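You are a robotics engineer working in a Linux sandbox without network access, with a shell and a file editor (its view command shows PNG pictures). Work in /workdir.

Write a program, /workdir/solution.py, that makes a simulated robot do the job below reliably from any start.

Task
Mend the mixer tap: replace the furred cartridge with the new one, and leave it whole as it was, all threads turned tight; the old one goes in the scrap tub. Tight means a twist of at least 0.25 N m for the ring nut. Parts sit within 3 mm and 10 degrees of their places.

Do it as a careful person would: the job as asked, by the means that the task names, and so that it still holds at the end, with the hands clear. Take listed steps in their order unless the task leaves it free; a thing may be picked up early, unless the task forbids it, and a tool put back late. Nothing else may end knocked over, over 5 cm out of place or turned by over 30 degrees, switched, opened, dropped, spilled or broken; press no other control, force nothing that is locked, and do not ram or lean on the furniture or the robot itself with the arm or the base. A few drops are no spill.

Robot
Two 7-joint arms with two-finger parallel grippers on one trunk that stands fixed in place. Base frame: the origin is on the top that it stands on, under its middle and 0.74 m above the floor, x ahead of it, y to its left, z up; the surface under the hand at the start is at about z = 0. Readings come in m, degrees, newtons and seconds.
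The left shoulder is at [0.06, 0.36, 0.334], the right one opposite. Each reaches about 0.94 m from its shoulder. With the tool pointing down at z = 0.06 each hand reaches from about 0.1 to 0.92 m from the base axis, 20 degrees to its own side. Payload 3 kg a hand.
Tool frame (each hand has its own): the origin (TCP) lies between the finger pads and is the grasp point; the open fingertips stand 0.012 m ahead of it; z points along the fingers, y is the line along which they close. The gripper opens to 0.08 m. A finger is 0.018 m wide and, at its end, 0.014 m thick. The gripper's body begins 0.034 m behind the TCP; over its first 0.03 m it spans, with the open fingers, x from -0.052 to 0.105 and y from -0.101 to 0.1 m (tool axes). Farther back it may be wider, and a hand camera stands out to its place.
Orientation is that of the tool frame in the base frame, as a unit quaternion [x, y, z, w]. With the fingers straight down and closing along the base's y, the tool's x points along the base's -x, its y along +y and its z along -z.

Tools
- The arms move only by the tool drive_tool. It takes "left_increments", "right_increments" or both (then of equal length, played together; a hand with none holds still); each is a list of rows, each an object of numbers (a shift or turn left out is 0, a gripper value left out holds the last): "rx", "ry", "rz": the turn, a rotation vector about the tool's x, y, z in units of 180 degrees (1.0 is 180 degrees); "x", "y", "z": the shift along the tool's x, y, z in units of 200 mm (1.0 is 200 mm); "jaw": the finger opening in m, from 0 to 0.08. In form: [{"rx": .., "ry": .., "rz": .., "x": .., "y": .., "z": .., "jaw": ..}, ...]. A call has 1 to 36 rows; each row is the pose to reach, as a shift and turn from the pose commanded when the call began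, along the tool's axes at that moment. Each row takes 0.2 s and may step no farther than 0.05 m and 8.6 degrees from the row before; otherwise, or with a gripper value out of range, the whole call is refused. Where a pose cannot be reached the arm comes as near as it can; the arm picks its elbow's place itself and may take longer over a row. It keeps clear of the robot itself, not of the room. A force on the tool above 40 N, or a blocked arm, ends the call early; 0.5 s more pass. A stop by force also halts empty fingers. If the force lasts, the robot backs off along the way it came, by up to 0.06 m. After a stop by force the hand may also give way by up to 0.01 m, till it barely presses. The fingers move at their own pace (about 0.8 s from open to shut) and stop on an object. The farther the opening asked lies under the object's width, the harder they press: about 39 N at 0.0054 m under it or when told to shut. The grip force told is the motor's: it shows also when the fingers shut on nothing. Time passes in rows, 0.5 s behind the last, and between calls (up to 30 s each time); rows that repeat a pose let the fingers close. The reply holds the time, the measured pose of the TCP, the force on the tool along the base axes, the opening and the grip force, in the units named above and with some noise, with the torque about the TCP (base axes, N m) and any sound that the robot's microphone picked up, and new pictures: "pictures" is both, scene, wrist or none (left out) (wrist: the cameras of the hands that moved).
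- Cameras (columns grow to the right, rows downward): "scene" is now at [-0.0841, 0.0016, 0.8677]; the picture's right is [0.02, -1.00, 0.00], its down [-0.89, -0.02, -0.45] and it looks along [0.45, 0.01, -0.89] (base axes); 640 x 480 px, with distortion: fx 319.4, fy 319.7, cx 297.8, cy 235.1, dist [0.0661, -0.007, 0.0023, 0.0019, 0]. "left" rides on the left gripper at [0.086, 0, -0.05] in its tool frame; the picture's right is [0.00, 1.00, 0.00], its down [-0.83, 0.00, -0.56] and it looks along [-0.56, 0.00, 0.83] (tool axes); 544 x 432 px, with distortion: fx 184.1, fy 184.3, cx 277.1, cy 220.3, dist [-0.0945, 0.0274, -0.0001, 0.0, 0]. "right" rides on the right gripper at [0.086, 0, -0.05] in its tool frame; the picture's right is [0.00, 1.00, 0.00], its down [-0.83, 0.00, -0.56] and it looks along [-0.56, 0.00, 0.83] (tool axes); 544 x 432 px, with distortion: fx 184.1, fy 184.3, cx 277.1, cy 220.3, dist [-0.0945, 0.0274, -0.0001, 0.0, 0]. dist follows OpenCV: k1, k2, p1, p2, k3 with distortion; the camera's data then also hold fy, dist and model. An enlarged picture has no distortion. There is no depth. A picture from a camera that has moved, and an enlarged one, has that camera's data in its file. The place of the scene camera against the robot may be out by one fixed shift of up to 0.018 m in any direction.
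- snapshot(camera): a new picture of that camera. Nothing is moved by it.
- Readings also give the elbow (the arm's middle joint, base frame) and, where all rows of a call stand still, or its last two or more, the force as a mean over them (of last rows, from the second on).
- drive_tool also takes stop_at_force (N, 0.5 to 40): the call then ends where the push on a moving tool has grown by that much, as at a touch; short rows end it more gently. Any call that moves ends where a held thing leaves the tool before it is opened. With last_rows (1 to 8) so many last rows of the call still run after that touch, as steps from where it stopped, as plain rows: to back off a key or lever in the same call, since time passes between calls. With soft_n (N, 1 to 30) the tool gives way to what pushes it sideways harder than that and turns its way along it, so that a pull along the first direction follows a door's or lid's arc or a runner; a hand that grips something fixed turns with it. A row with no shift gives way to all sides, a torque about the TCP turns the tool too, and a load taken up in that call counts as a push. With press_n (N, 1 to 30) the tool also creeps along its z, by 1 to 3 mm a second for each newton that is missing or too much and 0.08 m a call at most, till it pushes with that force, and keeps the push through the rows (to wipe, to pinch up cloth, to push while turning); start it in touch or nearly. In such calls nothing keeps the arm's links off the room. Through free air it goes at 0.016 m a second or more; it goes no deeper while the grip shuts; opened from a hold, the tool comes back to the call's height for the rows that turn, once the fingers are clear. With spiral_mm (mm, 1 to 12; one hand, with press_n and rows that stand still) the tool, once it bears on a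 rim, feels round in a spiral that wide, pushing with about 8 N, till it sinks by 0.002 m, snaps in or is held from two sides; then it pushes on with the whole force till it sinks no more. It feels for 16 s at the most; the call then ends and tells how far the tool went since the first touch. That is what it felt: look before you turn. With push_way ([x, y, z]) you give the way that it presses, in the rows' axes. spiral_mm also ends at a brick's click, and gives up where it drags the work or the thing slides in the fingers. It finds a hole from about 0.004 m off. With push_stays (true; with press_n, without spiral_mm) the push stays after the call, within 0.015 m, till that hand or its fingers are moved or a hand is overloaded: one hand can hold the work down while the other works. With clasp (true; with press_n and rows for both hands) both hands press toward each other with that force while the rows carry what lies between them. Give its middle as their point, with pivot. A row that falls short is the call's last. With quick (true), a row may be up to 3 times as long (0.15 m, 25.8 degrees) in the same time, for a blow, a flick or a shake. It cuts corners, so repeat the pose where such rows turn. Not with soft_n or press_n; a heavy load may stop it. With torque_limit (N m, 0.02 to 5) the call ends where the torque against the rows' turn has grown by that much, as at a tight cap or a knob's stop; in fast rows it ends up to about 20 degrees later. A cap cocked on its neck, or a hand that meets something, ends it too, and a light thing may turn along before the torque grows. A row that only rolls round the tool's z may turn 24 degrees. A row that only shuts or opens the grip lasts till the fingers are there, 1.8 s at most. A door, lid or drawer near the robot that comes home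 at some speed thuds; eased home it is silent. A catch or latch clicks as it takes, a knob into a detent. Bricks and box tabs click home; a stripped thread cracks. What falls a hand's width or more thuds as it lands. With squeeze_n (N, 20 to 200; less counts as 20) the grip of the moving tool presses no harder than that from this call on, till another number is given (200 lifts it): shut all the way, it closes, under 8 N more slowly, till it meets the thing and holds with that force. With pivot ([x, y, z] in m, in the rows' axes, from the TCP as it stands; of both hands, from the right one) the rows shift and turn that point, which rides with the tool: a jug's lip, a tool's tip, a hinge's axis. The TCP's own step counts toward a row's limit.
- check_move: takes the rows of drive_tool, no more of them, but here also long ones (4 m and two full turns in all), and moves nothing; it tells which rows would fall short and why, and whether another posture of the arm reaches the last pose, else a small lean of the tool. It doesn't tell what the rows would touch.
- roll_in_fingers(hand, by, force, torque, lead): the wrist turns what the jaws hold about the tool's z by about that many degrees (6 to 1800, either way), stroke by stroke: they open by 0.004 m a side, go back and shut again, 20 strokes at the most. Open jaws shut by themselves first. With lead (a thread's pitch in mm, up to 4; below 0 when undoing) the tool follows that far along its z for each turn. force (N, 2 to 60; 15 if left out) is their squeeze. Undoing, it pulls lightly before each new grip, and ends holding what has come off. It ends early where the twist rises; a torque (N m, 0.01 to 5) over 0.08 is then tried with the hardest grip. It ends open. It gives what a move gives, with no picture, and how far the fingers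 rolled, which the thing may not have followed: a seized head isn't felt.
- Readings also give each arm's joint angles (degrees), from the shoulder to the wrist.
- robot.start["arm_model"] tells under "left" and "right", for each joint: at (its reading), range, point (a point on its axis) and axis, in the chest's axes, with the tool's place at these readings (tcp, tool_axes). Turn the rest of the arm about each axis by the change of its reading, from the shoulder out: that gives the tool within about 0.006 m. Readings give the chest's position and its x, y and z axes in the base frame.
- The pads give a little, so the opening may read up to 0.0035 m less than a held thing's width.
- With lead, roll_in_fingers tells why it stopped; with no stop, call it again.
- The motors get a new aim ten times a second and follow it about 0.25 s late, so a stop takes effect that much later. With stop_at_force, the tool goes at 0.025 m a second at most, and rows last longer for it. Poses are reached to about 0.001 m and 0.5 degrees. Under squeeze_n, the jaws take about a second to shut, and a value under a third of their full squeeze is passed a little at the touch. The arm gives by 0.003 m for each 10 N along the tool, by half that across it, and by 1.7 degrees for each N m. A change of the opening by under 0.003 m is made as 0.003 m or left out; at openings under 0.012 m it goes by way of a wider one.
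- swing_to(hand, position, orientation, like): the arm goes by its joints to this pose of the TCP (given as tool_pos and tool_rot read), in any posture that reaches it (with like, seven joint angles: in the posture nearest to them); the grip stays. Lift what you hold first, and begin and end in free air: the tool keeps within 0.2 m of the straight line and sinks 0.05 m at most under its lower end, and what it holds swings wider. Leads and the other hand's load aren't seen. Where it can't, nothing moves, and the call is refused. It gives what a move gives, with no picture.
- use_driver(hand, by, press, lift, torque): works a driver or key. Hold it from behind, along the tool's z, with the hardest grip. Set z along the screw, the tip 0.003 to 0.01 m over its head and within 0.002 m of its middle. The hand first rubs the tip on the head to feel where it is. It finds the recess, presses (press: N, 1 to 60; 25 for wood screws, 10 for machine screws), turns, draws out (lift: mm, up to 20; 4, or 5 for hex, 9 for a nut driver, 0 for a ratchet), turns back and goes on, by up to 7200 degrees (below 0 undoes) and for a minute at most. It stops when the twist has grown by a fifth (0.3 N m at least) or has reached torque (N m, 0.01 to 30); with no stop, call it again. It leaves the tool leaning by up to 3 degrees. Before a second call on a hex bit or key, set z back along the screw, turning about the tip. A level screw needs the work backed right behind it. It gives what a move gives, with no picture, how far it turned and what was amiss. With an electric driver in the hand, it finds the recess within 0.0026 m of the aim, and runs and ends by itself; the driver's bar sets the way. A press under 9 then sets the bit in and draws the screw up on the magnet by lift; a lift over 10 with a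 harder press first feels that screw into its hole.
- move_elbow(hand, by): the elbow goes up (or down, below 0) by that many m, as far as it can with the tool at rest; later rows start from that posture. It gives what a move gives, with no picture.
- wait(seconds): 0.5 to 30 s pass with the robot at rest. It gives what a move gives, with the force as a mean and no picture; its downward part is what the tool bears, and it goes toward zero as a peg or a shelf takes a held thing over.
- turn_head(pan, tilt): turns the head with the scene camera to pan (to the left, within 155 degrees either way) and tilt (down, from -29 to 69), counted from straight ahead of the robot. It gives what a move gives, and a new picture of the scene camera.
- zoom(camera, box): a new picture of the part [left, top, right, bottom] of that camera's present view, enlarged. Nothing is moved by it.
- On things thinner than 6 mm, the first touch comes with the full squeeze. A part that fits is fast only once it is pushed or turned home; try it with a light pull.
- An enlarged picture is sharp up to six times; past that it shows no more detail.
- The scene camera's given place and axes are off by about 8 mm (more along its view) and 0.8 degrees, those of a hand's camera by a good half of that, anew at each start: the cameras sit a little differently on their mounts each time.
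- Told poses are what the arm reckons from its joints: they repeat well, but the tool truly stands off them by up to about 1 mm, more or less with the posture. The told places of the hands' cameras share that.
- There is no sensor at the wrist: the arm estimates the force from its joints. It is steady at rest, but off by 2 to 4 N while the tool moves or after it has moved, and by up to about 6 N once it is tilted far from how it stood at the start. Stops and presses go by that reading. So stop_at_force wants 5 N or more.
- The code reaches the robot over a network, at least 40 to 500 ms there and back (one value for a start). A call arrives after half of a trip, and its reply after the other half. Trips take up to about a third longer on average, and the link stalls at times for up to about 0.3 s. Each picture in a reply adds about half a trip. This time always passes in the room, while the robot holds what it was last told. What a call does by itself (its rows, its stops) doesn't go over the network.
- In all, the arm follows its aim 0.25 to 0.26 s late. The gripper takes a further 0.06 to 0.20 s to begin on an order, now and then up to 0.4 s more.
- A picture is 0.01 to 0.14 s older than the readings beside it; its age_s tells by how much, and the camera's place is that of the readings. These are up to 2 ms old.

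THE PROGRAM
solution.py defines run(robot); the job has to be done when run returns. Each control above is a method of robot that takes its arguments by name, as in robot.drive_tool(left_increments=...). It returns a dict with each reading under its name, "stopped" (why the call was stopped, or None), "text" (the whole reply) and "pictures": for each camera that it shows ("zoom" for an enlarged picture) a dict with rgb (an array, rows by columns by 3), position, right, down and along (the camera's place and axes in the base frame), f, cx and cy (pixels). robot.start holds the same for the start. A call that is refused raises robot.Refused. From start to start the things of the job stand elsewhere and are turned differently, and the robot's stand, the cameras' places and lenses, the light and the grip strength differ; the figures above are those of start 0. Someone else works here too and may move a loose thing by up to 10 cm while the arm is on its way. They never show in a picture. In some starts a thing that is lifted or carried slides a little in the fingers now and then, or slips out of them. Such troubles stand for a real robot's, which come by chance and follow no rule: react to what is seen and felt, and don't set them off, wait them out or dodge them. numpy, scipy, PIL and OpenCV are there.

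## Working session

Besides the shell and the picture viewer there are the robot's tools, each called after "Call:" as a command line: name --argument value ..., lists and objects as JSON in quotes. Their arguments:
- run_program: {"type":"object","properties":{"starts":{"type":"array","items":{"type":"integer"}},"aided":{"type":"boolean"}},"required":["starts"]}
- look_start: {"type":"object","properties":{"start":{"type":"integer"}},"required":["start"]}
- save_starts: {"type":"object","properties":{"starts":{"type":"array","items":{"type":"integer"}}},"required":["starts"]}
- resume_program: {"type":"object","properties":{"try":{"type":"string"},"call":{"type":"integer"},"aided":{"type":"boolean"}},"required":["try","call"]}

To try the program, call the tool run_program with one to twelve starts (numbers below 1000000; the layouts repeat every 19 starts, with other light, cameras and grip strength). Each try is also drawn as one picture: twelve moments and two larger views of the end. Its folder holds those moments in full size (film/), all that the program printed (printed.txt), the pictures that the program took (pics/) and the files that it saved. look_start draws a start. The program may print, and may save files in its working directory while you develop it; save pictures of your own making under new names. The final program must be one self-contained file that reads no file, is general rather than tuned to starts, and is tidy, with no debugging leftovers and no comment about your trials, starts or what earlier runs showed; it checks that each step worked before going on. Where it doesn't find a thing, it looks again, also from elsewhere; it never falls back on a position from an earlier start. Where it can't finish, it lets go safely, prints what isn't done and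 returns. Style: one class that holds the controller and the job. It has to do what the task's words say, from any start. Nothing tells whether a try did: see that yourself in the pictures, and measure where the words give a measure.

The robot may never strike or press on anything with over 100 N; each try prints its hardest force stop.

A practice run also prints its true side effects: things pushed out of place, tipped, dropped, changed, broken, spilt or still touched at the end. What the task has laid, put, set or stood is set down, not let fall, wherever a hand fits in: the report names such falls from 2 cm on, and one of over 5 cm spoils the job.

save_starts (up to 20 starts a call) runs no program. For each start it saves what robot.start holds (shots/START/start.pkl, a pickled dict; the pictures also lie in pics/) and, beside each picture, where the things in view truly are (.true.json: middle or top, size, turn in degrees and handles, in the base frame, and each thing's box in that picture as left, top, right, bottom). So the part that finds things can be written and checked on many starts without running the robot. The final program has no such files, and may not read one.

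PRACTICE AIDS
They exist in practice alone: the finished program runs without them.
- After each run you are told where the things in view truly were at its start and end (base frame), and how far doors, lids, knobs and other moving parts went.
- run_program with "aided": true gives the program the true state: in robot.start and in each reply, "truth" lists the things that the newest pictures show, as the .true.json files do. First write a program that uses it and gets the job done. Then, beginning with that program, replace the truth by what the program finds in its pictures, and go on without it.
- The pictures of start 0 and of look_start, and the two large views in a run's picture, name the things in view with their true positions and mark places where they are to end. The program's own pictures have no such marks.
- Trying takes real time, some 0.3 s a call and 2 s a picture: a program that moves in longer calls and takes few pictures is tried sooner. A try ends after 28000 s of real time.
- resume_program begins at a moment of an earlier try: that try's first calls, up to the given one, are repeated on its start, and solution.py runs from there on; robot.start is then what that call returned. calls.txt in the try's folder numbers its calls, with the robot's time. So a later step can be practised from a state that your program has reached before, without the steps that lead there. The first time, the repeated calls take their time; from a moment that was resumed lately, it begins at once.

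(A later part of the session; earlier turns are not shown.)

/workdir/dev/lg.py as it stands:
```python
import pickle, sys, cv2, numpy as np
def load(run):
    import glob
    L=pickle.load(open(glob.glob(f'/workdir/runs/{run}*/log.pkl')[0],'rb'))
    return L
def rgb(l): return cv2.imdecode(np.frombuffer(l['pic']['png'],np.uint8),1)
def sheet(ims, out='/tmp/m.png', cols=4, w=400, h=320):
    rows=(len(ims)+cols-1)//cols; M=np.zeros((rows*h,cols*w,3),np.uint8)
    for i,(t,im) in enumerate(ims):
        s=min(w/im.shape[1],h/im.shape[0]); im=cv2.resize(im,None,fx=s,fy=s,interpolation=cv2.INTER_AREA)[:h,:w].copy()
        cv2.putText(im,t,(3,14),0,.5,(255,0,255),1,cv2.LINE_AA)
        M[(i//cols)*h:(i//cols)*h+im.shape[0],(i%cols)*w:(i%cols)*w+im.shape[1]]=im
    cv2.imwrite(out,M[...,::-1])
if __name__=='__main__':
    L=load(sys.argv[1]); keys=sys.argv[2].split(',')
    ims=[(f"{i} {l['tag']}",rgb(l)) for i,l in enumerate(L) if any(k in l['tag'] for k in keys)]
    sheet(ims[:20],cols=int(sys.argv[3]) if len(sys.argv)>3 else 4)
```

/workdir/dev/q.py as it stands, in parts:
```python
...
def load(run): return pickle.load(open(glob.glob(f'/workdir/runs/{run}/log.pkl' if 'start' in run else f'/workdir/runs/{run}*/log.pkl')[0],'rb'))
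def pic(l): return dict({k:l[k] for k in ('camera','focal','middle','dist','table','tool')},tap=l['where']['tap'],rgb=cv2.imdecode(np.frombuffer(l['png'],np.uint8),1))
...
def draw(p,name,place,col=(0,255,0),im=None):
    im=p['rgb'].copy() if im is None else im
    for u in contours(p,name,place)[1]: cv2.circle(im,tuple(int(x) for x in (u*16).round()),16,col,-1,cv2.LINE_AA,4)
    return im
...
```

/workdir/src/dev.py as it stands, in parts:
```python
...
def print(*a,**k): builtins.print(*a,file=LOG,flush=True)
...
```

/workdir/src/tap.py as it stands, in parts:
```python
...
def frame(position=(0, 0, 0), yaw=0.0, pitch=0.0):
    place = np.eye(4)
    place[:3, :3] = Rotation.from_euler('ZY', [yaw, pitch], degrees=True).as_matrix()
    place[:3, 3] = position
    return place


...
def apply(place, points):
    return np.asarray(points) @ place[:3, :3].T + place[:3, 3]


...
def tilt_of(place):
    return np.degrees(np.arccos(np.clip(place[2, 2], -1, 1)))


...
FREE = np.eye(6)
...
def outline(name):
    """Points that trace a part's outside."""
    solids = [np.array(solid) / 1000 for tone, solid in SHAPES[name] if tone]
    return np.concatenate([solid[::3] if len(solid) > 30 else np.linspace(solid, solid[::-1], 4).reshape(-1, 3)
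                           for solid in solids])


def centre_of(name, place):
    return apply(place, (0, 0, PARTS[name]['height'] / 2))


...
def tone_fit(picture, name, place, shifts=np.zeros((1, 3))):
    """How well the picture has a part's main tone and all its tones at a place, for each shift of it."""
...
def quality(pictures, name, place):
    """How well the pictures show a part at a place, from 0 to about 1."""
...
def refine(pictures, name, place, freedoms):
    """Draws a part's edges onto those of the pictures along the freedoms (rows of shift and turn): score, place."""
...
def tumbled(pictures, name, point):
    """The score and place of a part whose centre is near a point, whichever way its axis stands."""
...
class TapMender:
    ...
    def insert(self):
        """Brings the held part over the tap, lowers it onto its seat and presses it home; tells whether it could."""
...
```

```bash
cd /workdir; cat dev/sh.sh dev/ev.sh; cat src/drop.py; dev/sh.sh 049_start238 DROPPED 120 | cut -c1-200
```

```text
#!/bin/bash
# sh.sh run [pattern-from]  : log with check_move lines squeezed
python3 - "$@" <<'PY'
import sys,re,glob
t=open(glob.glob('/workdir/runs/%s/log.txt'%sys.argv[1])[0]).read().split('\n')
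go=len(sys.argv)<3; n=0; last=''; out=[]
for l in t:
    if not go and re.search(sys.argv[2],l): go=True
    if not go or l.startswith('....'): continue
    if 'check_move' in l:
        n+=1; last=re.sub(r'right hand would fall short: |another posture.*','',l); continue
    if n: out.append('   [%d x] %s'%(n,last[:150])); n=0
    out.append(l[:190])
print('\n'.join(out[:int(sys.argv[3]) if len(sys.argv)>3 else 400]))
PY
#!/bin/bash
# ev.sh RUN : events of each start
for d in /workdir/runs/$1_*; do echo "== $(basename $d) $(grep -a STEP $d/log.txt | tail -1 | cut -c1-12)"; grep -ah "UNSEEN\|DRAG\|TUMBLED\|IN THE WAY\|Trying\|SLID\|DROPPED\|NOT SEATED\|PUSH HOME\|left the tool\|Could not\|Error\|SHIFTED\|time cap" $d/log.txt | cut -c1-${2:-130}; done
CAP=3200
class Dropper(Dev):
    plan=None
    def follow(self,way,jaw=None):
        if self.plan is None:
            self.rng=np.random.default_rng(int(abs(self.robot.start['right_tool_pos'][0])*1e4)+SEED)
            allp=[(n,'set_down') for n in ['old cartridge']+COVERS]+[(n,'insert') for n in ['new cartridge']+COVERS]
            self.plan=[allp[i] for i in self.rng.choice(len(allp),2,replace=False)]; print('PLAN',self.plan)
        key=next(((self.held,t) for t in self.tag if (self.held,t) in self.plan),None)
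        if key:
            self.plan.remove(key)
            k=int(len(way)*self.rng.uniform(.1,.8))
            self.drive(*way[:k+1])
            p=self.at.copy(); lean=self.rng.choice([0,12,-12,20]); q=raised(p,.012)+[0,0,0,0,lean]
            if lean and self.gap(q,.08)>.01 and self.reaches([q]): self.drive(q)
            nxt=between(self.at,way[k+1:],.03,8)[:3] or [self.at]
            held=self.held; self.held=None; self.drive(*nxt,jaw=.08); self.jaws(0,1); self.held=held
            self.say('  DROPPED',key,self.at)
            self.feel_hold({'text':''})
        super().follow(way,jaw)
SEED=1
def run(robot):
    a=Dropper(robot); t=time.time()
    try: a.mend()
    except Exception: print(traceback.format_exc())
    finally: finish(a,t)
 205.7 #156   DROPPED ('dome', 'set_down') [ 0.3925 -0.15    0.0716 -1.0112 -0.0017]
Trying again: the dome slipped out of the fingers.
 213.6 #166   sift dome [[0.3, -0.17], [0.17, 0.105], [0.49, 0.045], [0.475, 0.135]] [0.39 0.16 0.34 0.3 ] -> [([0.296, -0.162, 0.0], 0)]
 224.8 #174   inspect dome [ 0.2965 -0.1618  0.    ] [0.4  0.35 0.35] NOT SEEN q 0.42 {'name': 'dome cover', 'centre': [0.294, -0.162, 0.029], 'size': [0.056, 0.056, 0.034], 'yaw': -92.0, 't
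 235.2 #182   sift dome [[0.295, -0.175], [0.16, 0.09], [0.425, 0.095], [0.49, 0.06]] [0.38 0.18 0.3  0.26] -> [([0.303, -0.151, 0.028], 90)]
 247.4 #190   inspect dome [ 0.2936 -0.1655  0.    ] [0.34 0.35 0.35] NOT SEEN q 0.40 {'name': 'dome cover', 'centre': [0.294, -0.162, 0.029], 'size': [0.056, 0.056, 0.034], 'yaw': -92.0, 't
 256.9 #198   sift dome [[0.3, -0.165], [0.165, 0.1], [0.465, 0.175], [0.43, 0.095]] [0.41 0.17 0.31 0.21] -> [([0.257, -0.169, 0.028], 90)]
 264.8 #202   inspect dome [ 0.2696 -0.1579  0.    ] [0.39 0.39 0.38] NOT SEEN q 0.39 {'name': 'dome cover', 'centre': [0.294, -0.162, 0.029], 'size': [0.056, 0.056, 0.034], 'yaw': -92.0, 't
 272.4 #208   sift dome [[0.305, -0.175], [0.17, 0.095]] [0.4  0.15] -> [([0.29, -0.148, 0.028], 90)]
 282.5 #216   inspect dome [ 0.2839 -0.1642  0.    ] [0.41 0.33 0.34] NOT SEEN q 0.34 {'name': 'dome cover', 'centre': [0.294, -0.162, 0.029], 'size': [0.056, 0.056, 0.034], 'yaw': -92.0, 't
 292.4 #223   sift dome [[0.3, -0.165], [0.425, 0.095], [0.49, 0.055]] [0.42 0.18 0.38] -> [([0.302, -0.176, 0.028], 90)]
 303.7 #231   inspect dome [ 0.2932 -0.1609  0.    ] [0.35 0.35 0.34] NOT SEEN q 0.39 {'name': 'dome cover', 'centre': [0.294, -0.162, 0.029], 'size': [0.056, 0.056, 0.034], 'yaw': -92.0, 't
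 314.6 #239   sift dome [[0.305, -0.185], [0.17, 0.1], [0.465, 0.185], [0.445, 0.31]] [0.34 0.19 0.25 0.29] -> [([0.3, -0.174, 0.028], 90)]
 327.3 #247   inspect dome [ 0.3045 -0.1574  0.    ] [0.4  0.28 0.28] NOT SEEN q 0.35 {'name': 'dome cover', 'centre': [0.294, -0.162, 0.029], 'size': [0.056, 0.056, 0.034], 'yaw': -92.0, 't
   [10 x]  327.3 #257       check_move row 29, 30 (row 29: the arm is stretched; short by 0.017 m and 1.0 degrees; no clear posture reaches the last pose from h
 342.3 #265   sift dome [[0.3, -0.175], [0.165, 0.11], [0.425, 0.105], [0.465, 0.185]] [0.38 0.22 0.27 0.44] -> [([0.302, -0.139, 0.028], 90)]
 355.6 #273   inspect dome [ 0.2929 -0.1539  0.    ] [0.37 0.34 0.34] NOT SEEN q 0.34 {'name': 'dome cover', 'centre': [0.294, -0.162, 0.029], 'size': [0.056, 0.056, 0.034], 'yaw': -92.0, 't
   [2 x]  355.6 #275       check_move row 26, 27 (row 26: the arm would meet the other arm; short by 0.018 m and 1.0 degrees; no clear posture reaches the last
 367.8 #283   sift dome [[0.165, 0.105], [0.305, -0.18], [0.48, 0.105], [0.45, 0.27]] [0.31 0.42 0.3  0.25] -> [([0.271, -0.158, 0.028], 90)]
 381.1 #291   inspect dome [ 0.2879 -0.16    0.    ] [0.36 0.31 0.32] NOT SEEN q 0.35 {'name': 'dome cover', 'centre': [0.294, -0.162, 0.029], 'size': [0.056, 0.056, 0.034], 'yaw': -92.0, 't
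 391.8 #295   sift dome [[0.167, 0.1]] [0.28] -> []
  TUMBLED dome [0.3549 0.1    0.16  ] q 0.29 [0.3393 0.062  0.164 ] tilt 61
  TUMBLED dome [0.3541 0.05   0.055 ] q 0.18 [0.352  0.0517 0.0275] tilt 123
  TUMBLED dome [0.3557 0.15   0.055 ] q 0.20 [0.3716 0.1946 0.0208] tilt 76
Trying again: the dome is nowhere to be seen.
 481.8 #332   sift dome [[0.3, -0.17], [0.48, 0.115], [0.465, 0.19], [0.455, 0.255]] [0.4  0.26 0.23 0.2 ] -> [([0.274, -0.129, 0.028], 90)]
 489.8 #336   inspect dome [ 0.2709 -0.1461  0.    ] [0.34 0.34 0.33] NOT SEEN q 0.44 {'name': 'dome cover', 'centre': [0.294, -0.162, 0.029], 'size': [0.056, 0.056, 0.034], 'yaw': -92.0, 't
 498.0 #342   sift dome [[0.295, -0.175], [0.49, 0.05]] [0.39 0.31] -> [([0.301, -0.151, 0.028], 90)]
 508.5 #350   inspect dome [ 0.2916 -0.1653  0.    ] [0.35 0.33 0.34] NOT SEEN q 0.37 {'name': 'dome cover', 'centre': [0.294, -0.162, 0.029], 'size': [0.056, 0.056, 0.034], 'yaw': -92.0, 't
 521.4 #358   sift dome [[0.305, -0.16], [0.49, 0.055]] [0.38 0.31] -> [([0.293, -0.16, 0.0], 0)]
 531.4 #366   inspect dome [ 0.2934 -0.1604  0.    ] [0.33 0.32 0.32] NOT SEEN q 0.37 {'name': 'dome cover', 'centre': [0.294, -0.162, 0.029], 'size': [0.056, 0.056, 0.034], 'yaw': -92.0, 't
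 541.8 #373   sift dome [[0.31, -0.175], [0.175, 0.085], [0.49, 0.045]] [0.36 0.49 0.57] -> [([0.137, 0.042, 0.032], 90), ([0.287, -0.147, 0.028], 90)]
 553.2 #381   inspect dome [0.1472 0.0557 0.004 ] [0.44 0.14 0.28] NOT SEEN q 0.38 {'name': 'dome cover', 'centre': [0.294, -0.162, 0.029], 'size': [0.056, 0.056, 0.034], 'yaw': -92.0, 'tilt
 568.3 #389   inspect dome [ 0.2792 -0.1619  0.    ] [0.38 0.29 0.3 ] NOT SEEN q 0.30 {'name': 'dome cover', 'centre': [0.294, -0.162, 0.029], 'size': [0.056, 0.056, 0.034], 'yaw': -92.0, 't
 578.7 #394   sift dome [[0.3, -0.17]] [0.44] -> [([0.302, -0.175, 0.028], 90)]
 588.6 #402   inspect dome [ 0.2938 -0.1605  0.    ] [0.35 0.34 0.35] NOT SEEN q 0.39 {'name': 'dome cover', 'centre': [0.294, -0.162, 0.029], 'size': [0.056, 0.056, 0.034], 'yaw': -92.0, 't
 599.2 #410   sift dome [[0.305, -0.185], [0.17, 0.1], [0.49, 0.045], [0.465, 0.185]] [0.33 0.2  0.25 0.24] -> []
   [6 x]  599.2 #416       check_move row 27, 28, 29, 30 (row 27: the arm is stretched; short by 0.017 m and 1.0 degrees; no clear posture reaches the last pos
 608.5 #423   sift dome [[0.3, -0.175], [0.165, 0.11], [0.47, 0.175]] [0.41 0.23 0.48] -> [([0.302, -0.141, 0.028], 90)]
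 621.5 #431   inspect dome [ 0.2917 -0.1547  0.    ] [0.33 0.33 0.33] NOT SEEN q 0.33 {'name': 'dome cover', 'centre': [0.294, -0.162, 0.029], 'size': [0.056, 0.056, 0.034], 'yaw': -92.0, 't
   [2 x]  621.5 #433       check_move row 26, 27 (row 26: the arm would meet the other arm; short by 0.019 m and 1.0 degrees; no clear posture reaches the last
 634.2 #441   sift dome [[0.17, 0.105], [0.305, -0.18], [0.485, 0.08], [0.465, 0.195]] [0.37 0.37 0.31 0.31] -> [([0.272, -0.156, 0.028], 90), ([0.152, 0.124, 0.032], 90)]
 647.5 #449   inspect dome [ 0.288  -0.1613  0.    ] [0.35 0.33 0.33] NOT SEEN q 0.37 {'name': 'dome cover', 'centre': [0.294, -0.162, 0.029], 'size': [0.056, 0.056, 0.034], 'yaw': -92.0, 't
   [4 x]  647.5 #453       check_move row 22, 23, 24 (row 22: the arm would meet the other arm; short by 0.022 m and 0.0 degrees; no clear posture reaches the 
 665.1 #463   inspect dome [0.1418 0.1375 0.004 ] [0.4  0.26 0.27] NOT SEEN q 0.32 {'name': 'dome cover', 'centre': [0.294, -0.162, 0.029], 'size': [0.056, 0.056, 0.034], 'yaw': -92.0, 'tilt
 673.0 #467   sift dome [[0.17, 0.1]] [0.26] -> []
  TUMBLED dome [0.3549 0.1    0.16  ] q 0.30 [0.3259 0.1216 0.1358] tilt 88
  TUMBLED dome [0.3541 0.05   0.055 ] q 0.37 [0.3593 0.0352 0.0369] tilt 89
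  TUMBLED dome [0.3557 0.15   0.055 ] q 0.44 [0.3369 0.1645 0.037 ] tilt 88
Trying again: the dome is nowhere to be seen.
 760.3 #500   sift dome [[0.3, -0.17], [0.455, 0.25]] [0.4 0.2] -> [([0.293, -0.142, 0.028], 90)]
 769.5 #508   inspect dome [ 0.2844 -0.1572  0.    ] [0.35 0.3  0.33] NOT SEEN q 0.35 {'name': 'dome cover', 'centre': [0.294, -0.162, 0.029], 'size': [0.056, 0.056, 0.034], 'yaw': -92.0, 't
 779.6 #515   sift dome [[0.295, -0.175], [0.485, 0.08], [0.475, 0.14]] [0.41 0.23 0.28] -> [([0.301, -0.151, 0.028], 90)]
 790.9 #523   inspect dome [ 0.2915 -0.1649  0.    ] [0.36 0.34 0.34] NOT SEEN q 0.34 {'name': 'dome cover', 'centre': [0.294, -0.162, 0.029], 'size': [0.056, 0.056, 0.034], 'yaw': -92.0, 't
 802.4 #531   sift dome [[0.305, -0.16], [0.495, 0.035]] [0.39 0.3 ] -> [([0.293, -0.162, 0.034], 180)]
 812.4 #539   inspect dome [ 0.2929 -0.1624  0.    ] [0.33 0.33 0.33] NOT SEEN q 0.38 {'name': 'dome cover', 'centre': [0.294, -0.162, 0.029], 'size': [0.056, 0.056, 0.034], 'yaw': -92.0, 't
 822.3 #546   sift dome [[0.31, -0.175], [0.175, 0.085], [0.485, 0.085]] [0.38 0.49 0.34] -> [([0.136, 0.043, 0.032], 90), ([0.286, -0.146, 0.028], 90)]
 833.1 #554   inspect dome [0.1467 0.0565 0.004 ] [0.39 0.14 0.28] NOT SEEN q 0.38 {'name': 'dome cover', 'centre': [0.294, -0.162, 0.029], 'size': [0.056, 0.056, 0.034], 'yaw': -92.0, 'tilt
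 847.4 #562   inspect dome [ 0.2786 -0.1611  0.    ] [0.39 0.29 0.29] NOT SEEN q 0.50 {'name': 'dome cover', 'centre': [0.294, -0.162, 0.029], 'size': [0.056, 0.056, 0.034], 'yaw': -92.0, 't
 857.5 #567   sift dome [[0.3, -0.17]] [0.43] -> [([0.301, -0.176, 0.028], 90)]
 867.3 #575   inspect dome [ 0.2932 -0.1605  0.    ] [0.35 0.35 0.35] NOT SEEN q 0.40 {'name': 'dome cover', 'centre': [0.294, -0.162, 0.029], 'size': [0.056, 0.056, 0.034], 'yaw': -92.0, 't
 877.6 #583   sift dome [[0.305, -0.185], [0.17, 0.1], [0.48, 0.1], [0.465, 0.19]] [0.31 0.19 0.43 0.22] -> []
   [6 x]  877.6 #589       check_move row 27, 28, 29, 30 (row 27: the arm is stretched; short by 0.017 m and 1.0 degrees; no clear posture reaches the last pos
 886.8 #597   sift dome [[0.165, 0.11], [0.3, -0.175], [0.425, 0.1], [0.47, 0.175]] [0.21 0.39 0.26 0.49] -> [([0.299, -0.147, 0.028], 90)]
 900.5 #605   inspect dome [ 0.2887 -0.1603  0.    ] [0.36 0.32 0.32] NOT SEEN q 0.37 {'name': 'dome cover', 'centre': [0.294, -0.162, 0.029], 'size': [0.056, 0.056, 0.034], 'yaw': -92.0, 't
   [2 x]  900.5 #607       check_move row 27, 28 (row 27: the arm would meet the other arm; short by 0.019 m and 1.0 degrees; no clear posture reaches the last
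 912.3 #615   sift dome [[0.17, 0.105], [0.305, -0.18], [0.49, 0.05], [0.465, 0.19]] [0.3  0.41 0.21 0.31] -> [([0.271, -0.157, 0.028], 90)]
 925.2 #623   inspect dome [ 0.2876 -0.1599  0.    ] [0.35 0.31 0.32] NOT SEEN q 0.35 {'name': 'dome cover', 'centre': [0.294, -0.162, 0.029], 'size': [0.056, 0.056, 0.034], 'yaw': -92.0, 't
 937.2 #629   sift dome [[0.17, 0.103]] [0.25] -> []
  TUMBLED dome [0.3549 0.1    0.16  ] q 0.29 [0.3391 0.063  0.162 ] tilt 61
  TUMBLED dome [0.3541 0.05   0.055 ] q 0.18 [0.3693 0.0496 0.0191] tilt 83
  TUMBLED dome [0.3557 0.15   0.055 ] q 0.20 [0.3717 0.1948 0.0238] tilt 76
Trying again: the dome is nowhere to be seen.
1019.0 #662   sift dome [[0.3, -0.17], [0.485, 0.095], [0.465, 0.195], [0.455, 0.255]] [0.4  0.25 0.24 0.21] -> [([0.274, -0.129, 0.028], 90)]
1027.1 #666   inspect dome [ 0.2707 -0.1461  0.    ] [0.34 0.34 0.35] NOT SEEN q 0.41 {'name': 'dome cover', 'centre': [0.294, -0.162, 0.029], 'size': [0.056, 0.056, 0.034], 'yaw': -92.0, 't
1035.1 #671   sift dome [[0.295, -0.175]] [0.4] -> [([0.301, -0.151, 0.028], 90)]
1044.4 #679   inspect dome [ 0.2916 -0.1653  0.    ] [0.35 0.33 0.34] NOT SEEN q 0.34 {'name': 'dome cover', 'centre': [0.294, -0.162, 0.029], 'size': [0.056, 0.056, 0.034], 'yaw': -92.0, 't
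1055.9 #687   sift dome [[0.305, -0.16], [0.49, 0.055]] [0.4  0.28] -> [([0.293, -0.16, 0.0], 0)]
1065.7 #695   inspect dome [ 0.2928 -0.1605  0.    ] [0.36 0.32 0.33] NOT SEEN q 0.37 {'name': 'dome cover', 'centre': [0.294, -0.162, 0.029], 'size': [0.056, 0.056, 0.034], 'yaw': -92.0, 't
1075.2 #702   sift dome [[0.31, -0.175], [0.175, 0.085], [0.485, 0.075]] [0.39 0.49 0.31] -> [([0.157, 0.069, 0.032], 90), ([0.29, -0.148, 0.028], 90)]
1086.4 #710   inspect dome [0.1462 0.0559 0.004 ] [0.45 0.14 0.28] NOT SEEN q 0.38 {'name': 'dome cover', 'centre': [0.294, -0.162, 0.029], 'size': [0.056, 0.056, 0.034], 'yaw': -92.0, 'tilt
1100.2 #718   inspect dome [ 0.2837 -0.1637  0.    ] [0.42 0.31 0.35] NOT SEEN q 0.35 {'name': 'dome cover', 'centre': [0.294, -0.162, 0.029], 'size': [0.056, 0.056, 0.034], 'yaw': -92.0, 't
1110.3 #723   sift dome [[0.3, -0.17]] [0.41] -> [([0.3, -0.177, 0.028], 90)]
1120.1 #731   inspect dome [ 0.2939 -0.1606  0.    ] [0.36 0.34 0.37] NOT SEEN q 0.40 {'name': 'dome cover', 'centre': [0.294, -0.162, 0.029], 'size': [0.056, 0.056, 0.034], 'yaw': -92.0, 't
1130.6 #739   sift dome [[0.305, -0.185], [0.17, 0.1], [0.49, 0.05], [0.465, 0.18]] [0.32 0.19 0.26 0.24] -> []
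   [6 x] 1130.6 #745       check_move row 27, 28, 29, 30 (row 27: the arm is stretched; short by 0.017 m and 1.0 degrees; no clear posture reaches the last pos
1139.7 #753   sift dome [[0.3, -0.175], [0.165, 0.11], [0.425, 0.1], [0.465, 0.185]] [0.41 0.21 0.24 0.46] -> [([0.302, -0.141, 0.028], 90)]
1152.9 #761   inspect dome [ 0.2916 -0.1545  0.    ] [0.34 0.32 0.33] NOT SEEN q 0.38 {'name': 'dome cover', 'centre': [0.294, -0.162, 0.029], 'size': [0.056, 0.056, 0.034], 'yaw': -92.0, 't
   [2 x] 1152.9 #763       check_move row 26, 27 (row 26: the arm would meet the other arm; short by 0.016 m and 1.0 degrees; no clear posture reaches the last
1164.3 #771   sift dome [[0.165, 0.105], [0.305, -0.18], [0.47, 0.18], [0.45, 0.28]] [0.31 0.32 0.29 0.24] -> []
   [1 x] 1164.3 #772       check_move row 2, 3, 4, 5, 6, 7, 8, 9, 10, 11, 12 (row 2: the arm would meet the other arm; short by 0.009 m and 1.0 degrees; 
1177.3 #776   sift dome [[0.167, 0.103]] [0.28] -> []
  TUMBLED dome [0.3549 0.1    0.16  ] q 0.29 [0.3599 0.0972 0.1998] tilt 132
  TUMBLED dome [0.3541 0.05   0.055 ] q 0.35 [0.3689 0.0351 0.0264] tilt 89
  TUMBLED dome [0.3557 0.15   0.055 ] q 0.39 [0.3374 0.1643 0.0369] tilt 88
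Trying again: the dome is nowhere to be seen.
1268.0 #806   UNWOUND [14.0, 17.8, 48.5, 114.9, -16.7, 54.3, -109.0] [44.5, -1.4, 12.7, 115.9, 0.4, 65.6, 58.2]
1272.2 #814   sift dome [[0.295, -0.17], [0.17, 0.105], [0.49, 0.045], [0.48, 0.115]] [0.42 0.19 0.32 0.26] -> [([0.287, -0.133, 0.028], 90)]
1279.6 #818   inspect dome [ 0.283  -0.1494  0.    ] [0.37 0.37 0.32] q 0.58 at [ 0.2806 -0.1583  0.0254] yaw -3.0 tilt 75.6 | err [ 2.6 -0.4  0.6] yaw -1 tilt 117
1279.6 #818   LOSE dome ['pick']
1289.2 #826   inspect dome [ 0.2966 -0.1624  0.    ] [0.39 0.33 0.34] q 0.41 at [ 0.2813 -0.1584  0.0254] yaw -4.1 tilt 75.6 | err [ 3.2 -0.9  0.6] yaw -2 tilt 117
1289.2 #826   options dome 8 [[539.013, 0.064, -180.0, -30.0, 0.0], [552.206, 0.064, 0.0, 30.0, 0.0], [623.178, 0.069, -165.0, -30.0, -0.006]]
1289.2 #827   grasp dome [   0.0638 -180.      -30.        0.    ] [  0.2944  -0.1621   0.0986 164.3327 -30.    ]
1304.7 #830   look dome q 0.43 at [ 0.2807 -0.1586  0.0254] yaw -3.0 tilt 75.6 | err [ 2.7 -0.7  0.6] yaw -1 tilt 117
1312.5 #835   hold dome q 0.40 seen-grasp [-2.7  0.  -0.2] pitch 46.7  err [ 2.7 -0.5  0.6] yaw -1 tilt 117
1327.4 #845   hold dome q 0.48 seen-grasp [-12.8   0.1  -6.4] pitch 70.7  err [0.2 0.3 3.3] yaw 13 tilt 168
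1327.4 #845   SLID 6.5 [-12.8   0.1  -6.4] [ -0.  -25.2   0. ]
1331.3 #850   hold dome q 0.46 seen-grasp [-0.1 -0.   0.2] pitch 70.3  err [ 5.7 -0.  -4.7] yaw 13 tilt 154
1336.5 #852   descend True over -3.1 side [-0.3 -0.1] [ 0.415  -0.29    0.027   0.     58.6548]
1339.9 #854   LOSE dome ['park']
1347.5 #862   inspect dome [ 0.42 -0.29  0.  ] [0.68 0.66] q 0.66 at [ 0.4053 -0.2882  0.034 ] yaw -0.0 tilt 180.0 | err [ 0.3 -0.2  0. ] yaw 146 tilt 180
1349.9 #863   LOSE dome ['pick']
1352.7 #867   inspect dome [ 0.4053 -0.2882  0.    ] [] q 0.85 at [ 0.4055 -0.2883  0.034 ] yaw 0.0 tilt 180.0 | err [ 0.5 -0.3  0. ] yaw 146 tilt 180
1352.7 #867   options dome 568 [[420.949, 0.08, -165.0, -30.0, 0.0], [420.949, 0.08, -45.0, -30.0, 0.0], [420.949, 0.08, 75.0, -30.0, 0.0]]
1352.7 #868   grasp dome [   0.0796 -165.      -30.        0.    ] [  0.4055  -0.2883   0.074  195.     -30.    ]
1364.9 #872   look dome q 0.74 at [ 0.4055 -0.2882  0.034 ] yaw -0.0 tilt 180.0 | err [ 0.5 -0.2 -0. ] yaw 146 tilt 180
1377.8 #882   hold dome q 0.66 seen-grasp [-0.4 -0.1  0.9] pitch 148.1  err [ 0.7  0.2 -0. ] yaw 146 tilt 179
1391.8 #890   hold dome q 0.71 seen-grasp [-0.7 -0.   0.4] pitch 149.6  err [ 0.4 -0.4 -0.3] yaw -180 tilt 90
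1391.8 #890   SLID 0.8 [ 0.4  0.1 -1. ] [-0.  -1.5 -0. ]
1397.1 #892       drive_tool stopped in row 9 : force z 0.0279 F [1.2, -1.0, 0.1] w 0.0552
```

```bash
cd /workdir; cat src/dev.py; cat dev/mk.py; cat dev/h1.py; sed -n 808,818p src/tap.py
```

```text
import pickle, time, traceback, builtins
LOG=open('log.txt','w'); JOINTS=open('joints.txt','w')
def print(*a,**k): builtins.print(*a,file=LOG,flush=True)
np.set_printoptions(precision=4, suppress=True, linewidth=200)
NAMES = {'new cartridge':'new cartridge','furred cartridge':'old cartridge','ring nut':'nut','dome cover':'dome','hot stop ring':'ring','stem adapter':'adapter','mixer handle':'handle','scrap tub':'tub','leaflet':'leaflet'}
OFF = {'handle':(-.0365,0,.018),'new cartridge':(-.0013,0,.0395),'old cartridge':(-.0013,0,.0395)}
LAST=[None]; CAP=2000
def _wrapfit(f):
    def g(*a,**k):
        r=f(*a,**k); LAST[0]=r[0]; return r
    return g
best_of=_wrapfit(best_of); refine=_wrapfit(refine); by_mark=_wrapfit(by_mark); IDS=[]; propped=_wrapfit(propped)
_tumbled=tumbled
def tumbled(*a):
    r=_tumbled(*a); print('  TUMBLED',a[1],a[2],'q %.2f'%r[0],r[1][:3,3],'tilt %.0f'%tilt_of(r[1])); return r
_identify=identify
def identify(*a):
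    r=_identify(*a); IDS.append(r[0]); return r
class Dev(TapMender):
    def __init__(self, robot):
        self.truth={}; self.log=[]; self.t=0; self.calls=0; self.seen=[]; self.tag=[]; self.ms=[]
        super().__init__(robot); self.note(robot.start)
    def say(self,*a): print('%6.1f #%d'%(self.t,self.calls),*a,flush=True)
    def note(self, r):
        self.t=r.get('time_s',self.t)
        if r.get('truth'):
            self.seen=[NAMES[t['name']] for t in r['truth']]
            for t in r['truth']: self.truth[NAMES[t['name']]]=t
        elif r.get('pictures'): self.seen=[]
    def ask(self, control, **kw):
        self.calls+=1
        if self.t>CAP: raise Exception('time cap')
        r=super().ask(control, **kw); self.note(r); self.ms.append(self.now['right_moment'][2])
        if control in ('drive_tool','move_elbow','swing_to'): builtins.print(self.calls,control[:5],self.now['right_joint angles'],self.now['right_tool_pos'],round(yaw_of(self.tool())),'elbow',within(frame([*SHOULDER,0],bearing(self.now['right_tool_pos'])),self.now['right_elbow']).round(2),'/'.join(self.tag),file=JOINTS,flush=True)
        j=self.now['right_joint angles']; fl=abs(j[0])>100 or abs(j[2])>100
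        if fl!=self.flipped: self.flipped=fl; self.say('  POSTURE',fl,control,j,self.tag)
        for k in ('leaflet','tub'):
            t=self.truth.get(k)
            if t and r.get('truth') and 'centre' in t:
                c=(tuple(t['centre']),t['yaw'])
                if self.fixed.setdefault(k,c)!=c: self.say('  SHIFTED',k,self.fixed[k],c); self.fixed[k]=c
        extra=[x for x in r["text"].split("\n") if not x.startswith(("right joints allow","left joints allow",'left_','right_','chest','head pan','time_s','every row','hardest press','stops so far'))]
        if extra and control not in ('zoom','snapshot','move_elbow','wait'):
            s=' | '.join(e.replace("; the commanded pose now lies on the row's line, as far along as the tool got",'').replace('the force on the tool changed by as much as was asked','force').replace('(right hand)','')[:200] for e in extra)
            if 'unscrew' not in self.tag: self.say('     ',control,s,'z',self.now['right_tool_pos'][2],'F',self.now['right_wrist_force'],'w',self.now['right_gripper_width'])
        return r
    def keep(self,p):
        d={k:p[k] for k in ('camera','focal','middle','dist','table','tool','tap')}
        d.update(png=cv2.imencode('.png',p['rgb'])[1].tobytes(),tag='/'.join(self.tag),t=self.t,call=self.calls,truth={k:self.truth[k] for k in self.seen},where={k:v.copy() for k,v in self.where.items()},held=self.held,grasp=self.grasp,lost=dict(self.lost),on_tap=list(self.on_tap),bare=np.packbits(self.bare))
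        self.log.append(d); return p
    def wide(self): return self.keep(super().wide())
    def close(self,*a): return self.keep(super().close(*a))
    def err(self,name,P):
        s='q %.2f at %s yaw %.1f tilt %.1f'%(LAST[0] or 0,P[:3,3],yaw_of(P),tilt_of(P))
        if name in self.seen:
            t=self.truth[name]; c=apply(P,OFF.get(name,(0,0,PARTS[name]['height']/2)))
            s+=' | err %s yaw %.0f tilt %.0f'%(((c-t['centre'])*1000).round(1),wrap(yaw_of(P)-t['yaw']-90),t['tilt'])
        return s
    def look(self,name,*a):
        ok=super().look(name,*a); self.say('  look',name,self.err(name,self.where[name]) if ok else 'NOT SEEN q %.2f'%LAST[0]); return ok
    def inspect(self,name,point,*a,**k):
        IDS.clear(); r=super().inspect(name,point,*a,**k); self.say('  inspect',name,point,np.round(IDS,2),self.err(name,self.where[name]) if r else 'NOT SEEN q %.2f %s'%(LAST[0] or 0,self.truth.get(name))); return r
    def sift(self,name,regions,least):
        self.ids=[]; IDS.clear(); r=super().sift(name,regions,least); self.say('  sift',name,[p[:2].round(3).tolist() for p,_ in regions],np.round(IDS,2),'->',[(p[:3,3].round(3).tolist(),round(tilt_of(p))) for p in r]); return r
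    def lose(self,name):
        if 'seated' not in self.tag: self.say('  LOSE',name,self.tag)
        super().lose(name)
    def find_on_tap(self,name):
        r=super().find_on_tap(name); self.say('  on tap?',name,self.err(name,self.where[name]) if r else 'NOT SEEN q %.2f %s'%(LAST[0],self.truth.get(name))); return r
    def see_grasp(self,reach):
        q,G=super().see_grasp(reach); s='q %.2f seen-grasp %s pitch %.1f'%(q,((G-self.grasp)[:3,3]*1000).round(1),180-tilt_of(G))
        if self.held in self.seen: s+=' '+self.err(self.held,self.tool()@self.grasp).split('|')[1]
        self.say('  hold',self.held,s); return q,G
    def check_grasp(self):
        g=self.grasp; r=super().check_grasp()
        if r is None: self.say('  GRASP UNSEEN')
        if r: self.say('  SLID %.1f'%(r*1000),((self.grasp-g)[:3,3]*1000).round(1),np.degrees(Rotation.from_matrix(self.grasp[:3,:3]@g[:3,:3].T).as_rotvec()).round(1))
        return r
    def plan_grasp(self,name,o,s):
        self.say('  options',name,len(o),np.round(o[:3],3).tolist()); r=super().plan_grasp(name,o,s); self.say('  grasp',name,*((np.r_[r[0],r[1]],r[2][-1]) if r else ['NO PLAN'])); return r
    def drag(self,name):
        o=self.drags(name); self.say('  DRAG',name,len(o),[(round(c,3),p,s,j) for c,p,s,j in o[:2]]); r=super().drag(name); self.say('  dragged',r,self.at); return r
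    def in_the_way(self,name,o):
        r=super().in_the_way(name,o)
        if r: self.say('  IN THE WAY',r,'of',name)
        return r
    def descend(self,pose,*a):
        r=super().descend(pose,*a); self.say('  descend',r,'over %.1f'%((self.tool()[2,3]-pose[2])*1000),'side',((self.tool()[:2,3]-pose[:2])*1000).round(1),pose); self.goal=pose; return r
    def press(self,h):
        z=self.tool()[2,3]; super().press(h); self.say('  pressed by %.1f of %.1f'%((z-self.tool()[2,3])*1000,(z-h)*1000),self.now['right_wrist_force'])
    def unwind(self):
        j=self.now['right_joint angles']; super().unwind()
        if j!=self.now['right_joint angles']: self.say('  UNWOUND',j,self.now['right_joint angles'])
    def push_home(self,n): self.say('  PUSH HOME',n,self.snapped); super().push_home(n)
    def tighten(self):
        y=self.at[3]; g=self.now['right_grasp_force']; self.ms=[]; r=super().tighten(); self.say('  tighten by %.0f twist %.2f'%(y-self.at[3],r),self.ms,'grip',g); return r
    def seated(self,name):
        r=super().seated(name); self.say('  SEATED' if r else '  NOT SEATED',name,((self.where[name]-self.seat(name))[:3,3]*1000).round(1) if name in self.where else ''); return r
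    def calibrate(self):
        r=super().calibrate(); d=np.linalg.inv(MOUNT)@self.mount
        self.say('  tap',self.where['tap'][:3,3],'yaw %.2f'%yaw_of(self.where['tap']),'mount',(d[:3,3]*1000).round(1),np.degrees(Rotation.from_matrix(d[:3,:3]).as_rotvec()).round(2),'leaflet',self.where['leaflet'][:2,3],round(yaw_of(self.where['leaflet'])),'tub',self.where['tub'][:2,3],r); return r
    def persist(self,step,*a):
        self.say('STEP',step.__name__,*a); self.states.append(dict(call=self.calls,step=(step.__name__,*a),state=pickle.dumps({k:getattr(self,k) for k in STATE})))
        super().persist(step,*a)
    states=[]; flipped=False; fixed={}
STATE=('mount','table','bare','where','lost','on_tap','held','grasp','grasp_seen','at','aim','taken_at','held_width','tried','way_back')
def _tagged(n):
    f=getattr(Dev,n)
    def g(self,*a,**k):
        self.tag.append(n)
        try: return f(self,*a,**k)
        finally: self.tag.pop()
    g.__name__=n; setattr(Dev,n,g)
for _n in ('look','inspect','sift','see_grasp','watch','find_on_tap','unscrew','screw','pick','park','insert','seated','calibrate','set_down'): _tagged(_n)
def finish(a,t):
    pickle.dump(a.log,open('log.pkl','wb')); pickle.dump(a.states,open('states.pkl','wb')); print('real %.0f s cpu %.0f s'%(time.time()-t,time.process_time())); builtins.print(open('log.txt').read().split('\n')[-3][:200])
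def run(robot):
    a=Dev(robot); t=time.time()
    try: a.mend()
    except Exception: print(traceback.format_exc())
    finally: finish(a,t)
"""mk.py [overlay.py] [run step_index]  -> solution.py = tap + dev + (state) + overlay"""
import sys,pickle,base64,zlib
src=open('src/tap.py').read()+open('src/dev.py').read()
args=sys.argv[1:]
ov=[a for a in args if a.endswith('.py')]; args=[a for a in args if not a.endswith('.py')]
if args:
    S=pickle.load(open('runs/%s/states.pkl'%args[0],'rb'))
    if len(args)==1:
        for i,s in enumerate(S): print(i,s['call'],s['step'])
        sys.exit()
    s=S[int(args[1])]; print('resume at call',s['call'],s['step'])
    src+='\nimport base64,zlib\nSAVED=pickle.loads(zlib.decompress(base64.b64decode(%r)))\nSAVED_STEP=%r\nSAVED_CALL=%d\n'%(base64.b64encode(zlib.compress(s['state'])).decode(),s['step'],s['call'])
    src+='''
def restored(robot,cls=None,exact=True):
    a=(cls or Dev)(robot)
    for k,v in SAVED.items():
        if exact or k not in ('at','aim'): setattr(a,k,v)
    a.calls=SAVED_CALL; a.wide(); return a
def run(robot):
    a=restored(robot); t=time.time(); go=[False]; P=a.persist
    def persist(step,*args):
        go[0]|=(step.__name__,*args)==SAVED_STEP
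        if go[0]: P(step,*args)
    a.persist=persist
    try: a.mend()
    except Exception: print(traceback.format_exc())
    finally: finish(a,t)
'''
for o in ov: src+='\n'+open(o).read()
open('solution.py','w').write(src)
"""h1.py RUN CALL: map of bare table + things"""
import sys; sys.path.insert(0,'/workdir/dev')
from q import *
def mender(l):
    a=TapMender.__new__(TapMender)
    a.where={k:v.copy() for k,v in l['where'].items()}; a.held=l['held']; a.grasp=l['grasp']; a.on_tap=list(l['on_tap']); a.lost={}
    a.bare=np.unpackbits(l['bare'])[:CELLS[...,0].size].reshape(CELLS.shape[:2]).astype(bool); a.tried=[]; a.taken_at=a.where['tap'][:2,3]
    a.at=pose_of(l['tool']); a.now={'right_gripper_width':.05}
    return a
def chart(a,poses=(),k=4):
    im=np.dstack([a.bare*120+(a.table_top()>0)*60+(a.table_top()>.07)*60]*3).astype(np.uint8)
    im=cv2.resize(im,None,fx=k,fy=k,interpolation=cv2.INTER_NEAREST)
    px=lambda p:tuple(int(round(v)) for v in (((np.asarray(p)[:2]-CELLS[0,0,:2])/CELL+.5)*k)[::-1])
    for P,(x0,x1,y0,y1,_,_) in a.boxes(['wall']):
        cv2.polylines(im,[np.array([px(p) for p in apply(P,[(x0,y0,0),(x1,y0,0),(x1,y1,0),(x0,y1,0)])])],True,(255,0,0),1)
    for r in (.31,.72): cv2.circle(im,px(SHOULDER),int(r/CELL*k),(0,0,255),1)
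    cv2.circle(im,px(LEFT_SHOULDER),int(.29/CELL*k),(0,0,255),1); cv2.circle(im,px((0,0)),int(.2/CELL*k),(0,0,255),1)
    for p in poses: cv2.circle(im,px(p),3,(0,160,0),-1)
    return np.ascontiguousarray(im[::-1,::-1])
if __name__=='__main__':
    L=load(sys.argv[1]); l=[l for l in L if l['call']<=int(sys.argv[2])][-1]; a=mender(l)
    poses=list(a.free_spots()) if a.held else []
    print(l['call'],a.held,len(poses),np.array(poses[:8]))
    cv2.imwrite('/tmp/m.png',chart(a,poses)[...,::-1])
    def on_table(self, point):
        return ndimage.map_coordinates(self.table_top(), (point - CELLS[0, 0])[:2, None] / CELL, order=0)[0] > 0.03

    def place_wall(self):
        """Takes the wall to stand right behind the leaflet, or behind the farthest table top that has been seen."""
        seen = CELLS[self.table_top() > 0][:, 0]
        self.where['wall'] = frame((seen.max(initial=self.where['leaflet'][0, 3] + 0.1), 0, 0))

    # ---- seeing

    def picture(self, shot):
```

```bash
cd /workdir; grep -a "inspect dome" runs/049_start238/log.txt | head -1; python dev/q.py 049_start238 167 175; cat dev/q.py | head -50
```

```text
 224.8 #174   inspect dome [ 0.2965 -0.1618  0.    ] [0.4  0.35 0.35] NOT SEEN q 0.42 {'name': 'dome cover', 'centre': [0.294, -0.162, 0.029], 'size': [0.056, 0.056, 0.034], 'yaw': -92.0, 'tilt': 117, 'foot_top_z': [-0.012, 0.07]}
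2 pictures
import sys,pickle,glob
sys.path.insert(0,'/workdir/dev')
exec(open('/workdir/src/tap.py').read())
from lg import sheet
np.set_printoptions(precision=4, suppress=True, linewidth=200)
OFF = {'handle':(-.0365,0,.018),'new cartridge':(-.0013,0,.0395),'old cartridge':(-.0013,0,.0395)}
def load(run): return pickle.load(open(glob.glob(f'/workdir/runs/{run}/log.pkl' if 'start' in run else f'/workdir/runs/{run}*/log.pkl')[0],'rb'))
def pic(l): return dict({k:l[k] for k in ('camera','focal','middle','dist','table','tool')},tap=l['where']['tap'],rgb=cv2.imdecode(np.frombuffer(l['png'],np.uint8),1))
def true(l,name):
    t=l['truth'][name]
    return frame(t['centre'], t['yaw']+90)@frame(-np.array(OFF.get(name,(0,0,PARTS[name]['height']/2))))
def draw(p,name,place,col=(0,255,0),im=None):
    im=p['rgb'].copy() if im is None else im
    for u in contours(p,name,place)[1]: cv2.circle(im,tuple(int(x) for x in (u*16).round()),16,col,-1,cv2.LINE_AA,4)
    return im
if __name__=='__main__':
    L=load(sys.argv[1]); a,b=int(sys.argv[2]),int(sys.argv[3]); ims=[]
    for l in L:
        if a<=l['call']<=b:
            p=pic(l); im=p['rgb'].copy()
            if len(sys.argv)>4:
                for n,P in l['where'].items():
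                    if n in PARTS and n in sys.argv[4]: draw(p,n,P,im=im)
                if l['held'] and l['grasp'] is not None: draw(p,l['held'],l['tool']@l['grasp'],(255,255,0),im)
            ims.append(('#%d %s'%(l['call'],l['tag']),im))
    n=len(ims); print(n,'pictures'); 
    if n<=4: sheet(ims,cols=2,w=640,h=510)
    elif n<=9: sheet(ims,cols=3,w=500,h=400)
    else: sheet(ims[:20])
```

View /tmp/m.png

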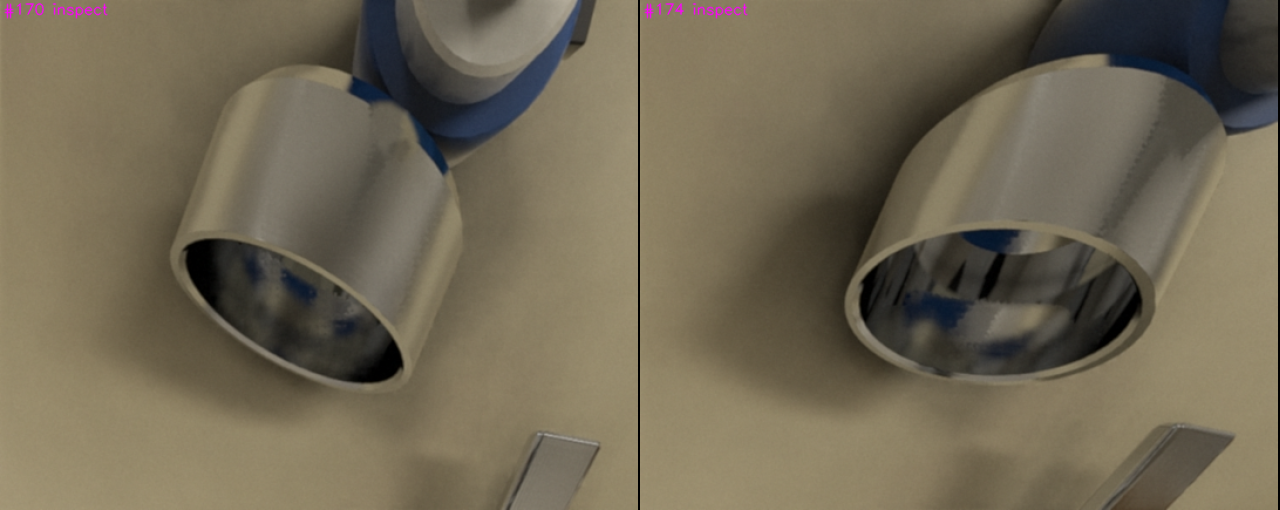

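```bash
cd /workdir; cat > dev/k1.py <<'E'
import sys,time; sys.path.insert(0,'/workdir/dev')
from q import *
L=load('049_start238'); I=[l for l in L if l['tag'].endswith('inspect') and 165<l['call']<300]
for a,b in zip(I[::2],I[1::2]):
    P=[pic(a),pic(b)]
    for pt in ([.2965,-.1618,0],[.2696,-.1579,0]):
        t=time.time(); q,p=tumbled(P,'dome',np.array(pt)+[0,0,.024]); print(a['call'],b['call'],'%.2f'%q,centre_of('dome',p),round(tilt_of(p)),'%.1f s'%(time.time()-t))
E
python dev/k1.py
```

```text
170 174 0.41 [ 0.2932 -0.1543  0.0037] 86 18.7 s
170 174 0.46 [ 0.2975 -0.162   0.024 ] 71 18.9 s
186 190 0.38 [ 0.2923 -0.1576  0.0101] 124 18.4 s
186 190 0.38 [ 0.2941 -0.1569  0.0075] 131 19.7 s
202 212 0.50 [ 0.3048 -0.1677 -0.0029] 72 17.8 s
202 212 0.38 [ 0.2966 -0.1582 -0.0019] 143 19.8 s
216 227 0.37 [ 0.2925 -0.1576  0.0119] 13 18.2 s
216 227 0.37 [ 0.294  -0.158   0.0075] 135 18.8 s
231 243 0.41 [ 0.292  -0.1654  0.0156] 122 18.3 s
231 243 0.44 [ 0.2905 -0.1632  0.0097] 119 18.9 s
247 269 0.49 [ 0.2946 -0.1588  0.0273] 117 16.8 s
247 269 0.47 [ 0.2975 -0.1633  0.0228] 72 18.3 s
273 287 0.56 [ 0.2926 -0.1619  0.0274] 116 18.4 s
273 287 0.49 [ 0.293  -0.1637  0.0286] 117 18.2 s
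```

```bash
cd /workdir; cat > dev/k1.py <<'E'
import sys,time; sys.path.insert(0,'/workdir/dev')
from q import *
L=load('049_start238'); I=[l for l in L if l['tag'].endswith('inspect') and 165<l['call']<300]
P=[pic(I[0]),pic(I[1])]
best=[]
for h in range(0,360,10):
    pl=frame(yaw=h,pitch=117); pl=frame(np.array([.294,-.162,.029])-centre_of('dome',pl))@pl
    best.append(refine(P,'dome',pl,FREE))
q,p=max(best,key=lambda f:f[0]); print(q,centre_of('dome',p),tilt_of(p), [quality([x],'dome',p) for x in P], [tone_fit(x,'dome',p) for x in P])
print(apply(p,outline('dome'))[:,2].min())
sheet([('a',draw(x,'dome',p)) for x in P],cols=2,w=640,h=510)
E
python dev/k1.py
```

```text
0.7026582446894001 [ 0.2937 -0.1616  0.0287] 117.23190635615504 [np.float64(0.6801366622106911), np.float64(0.7251798271681089)] [(array([0.6261], dtype=float32), array([0.6261], dtype=float32)), (array([0.6405], dtype=float32), array([0.6405], dtype=float32))]
-0.00029259093114985396
```

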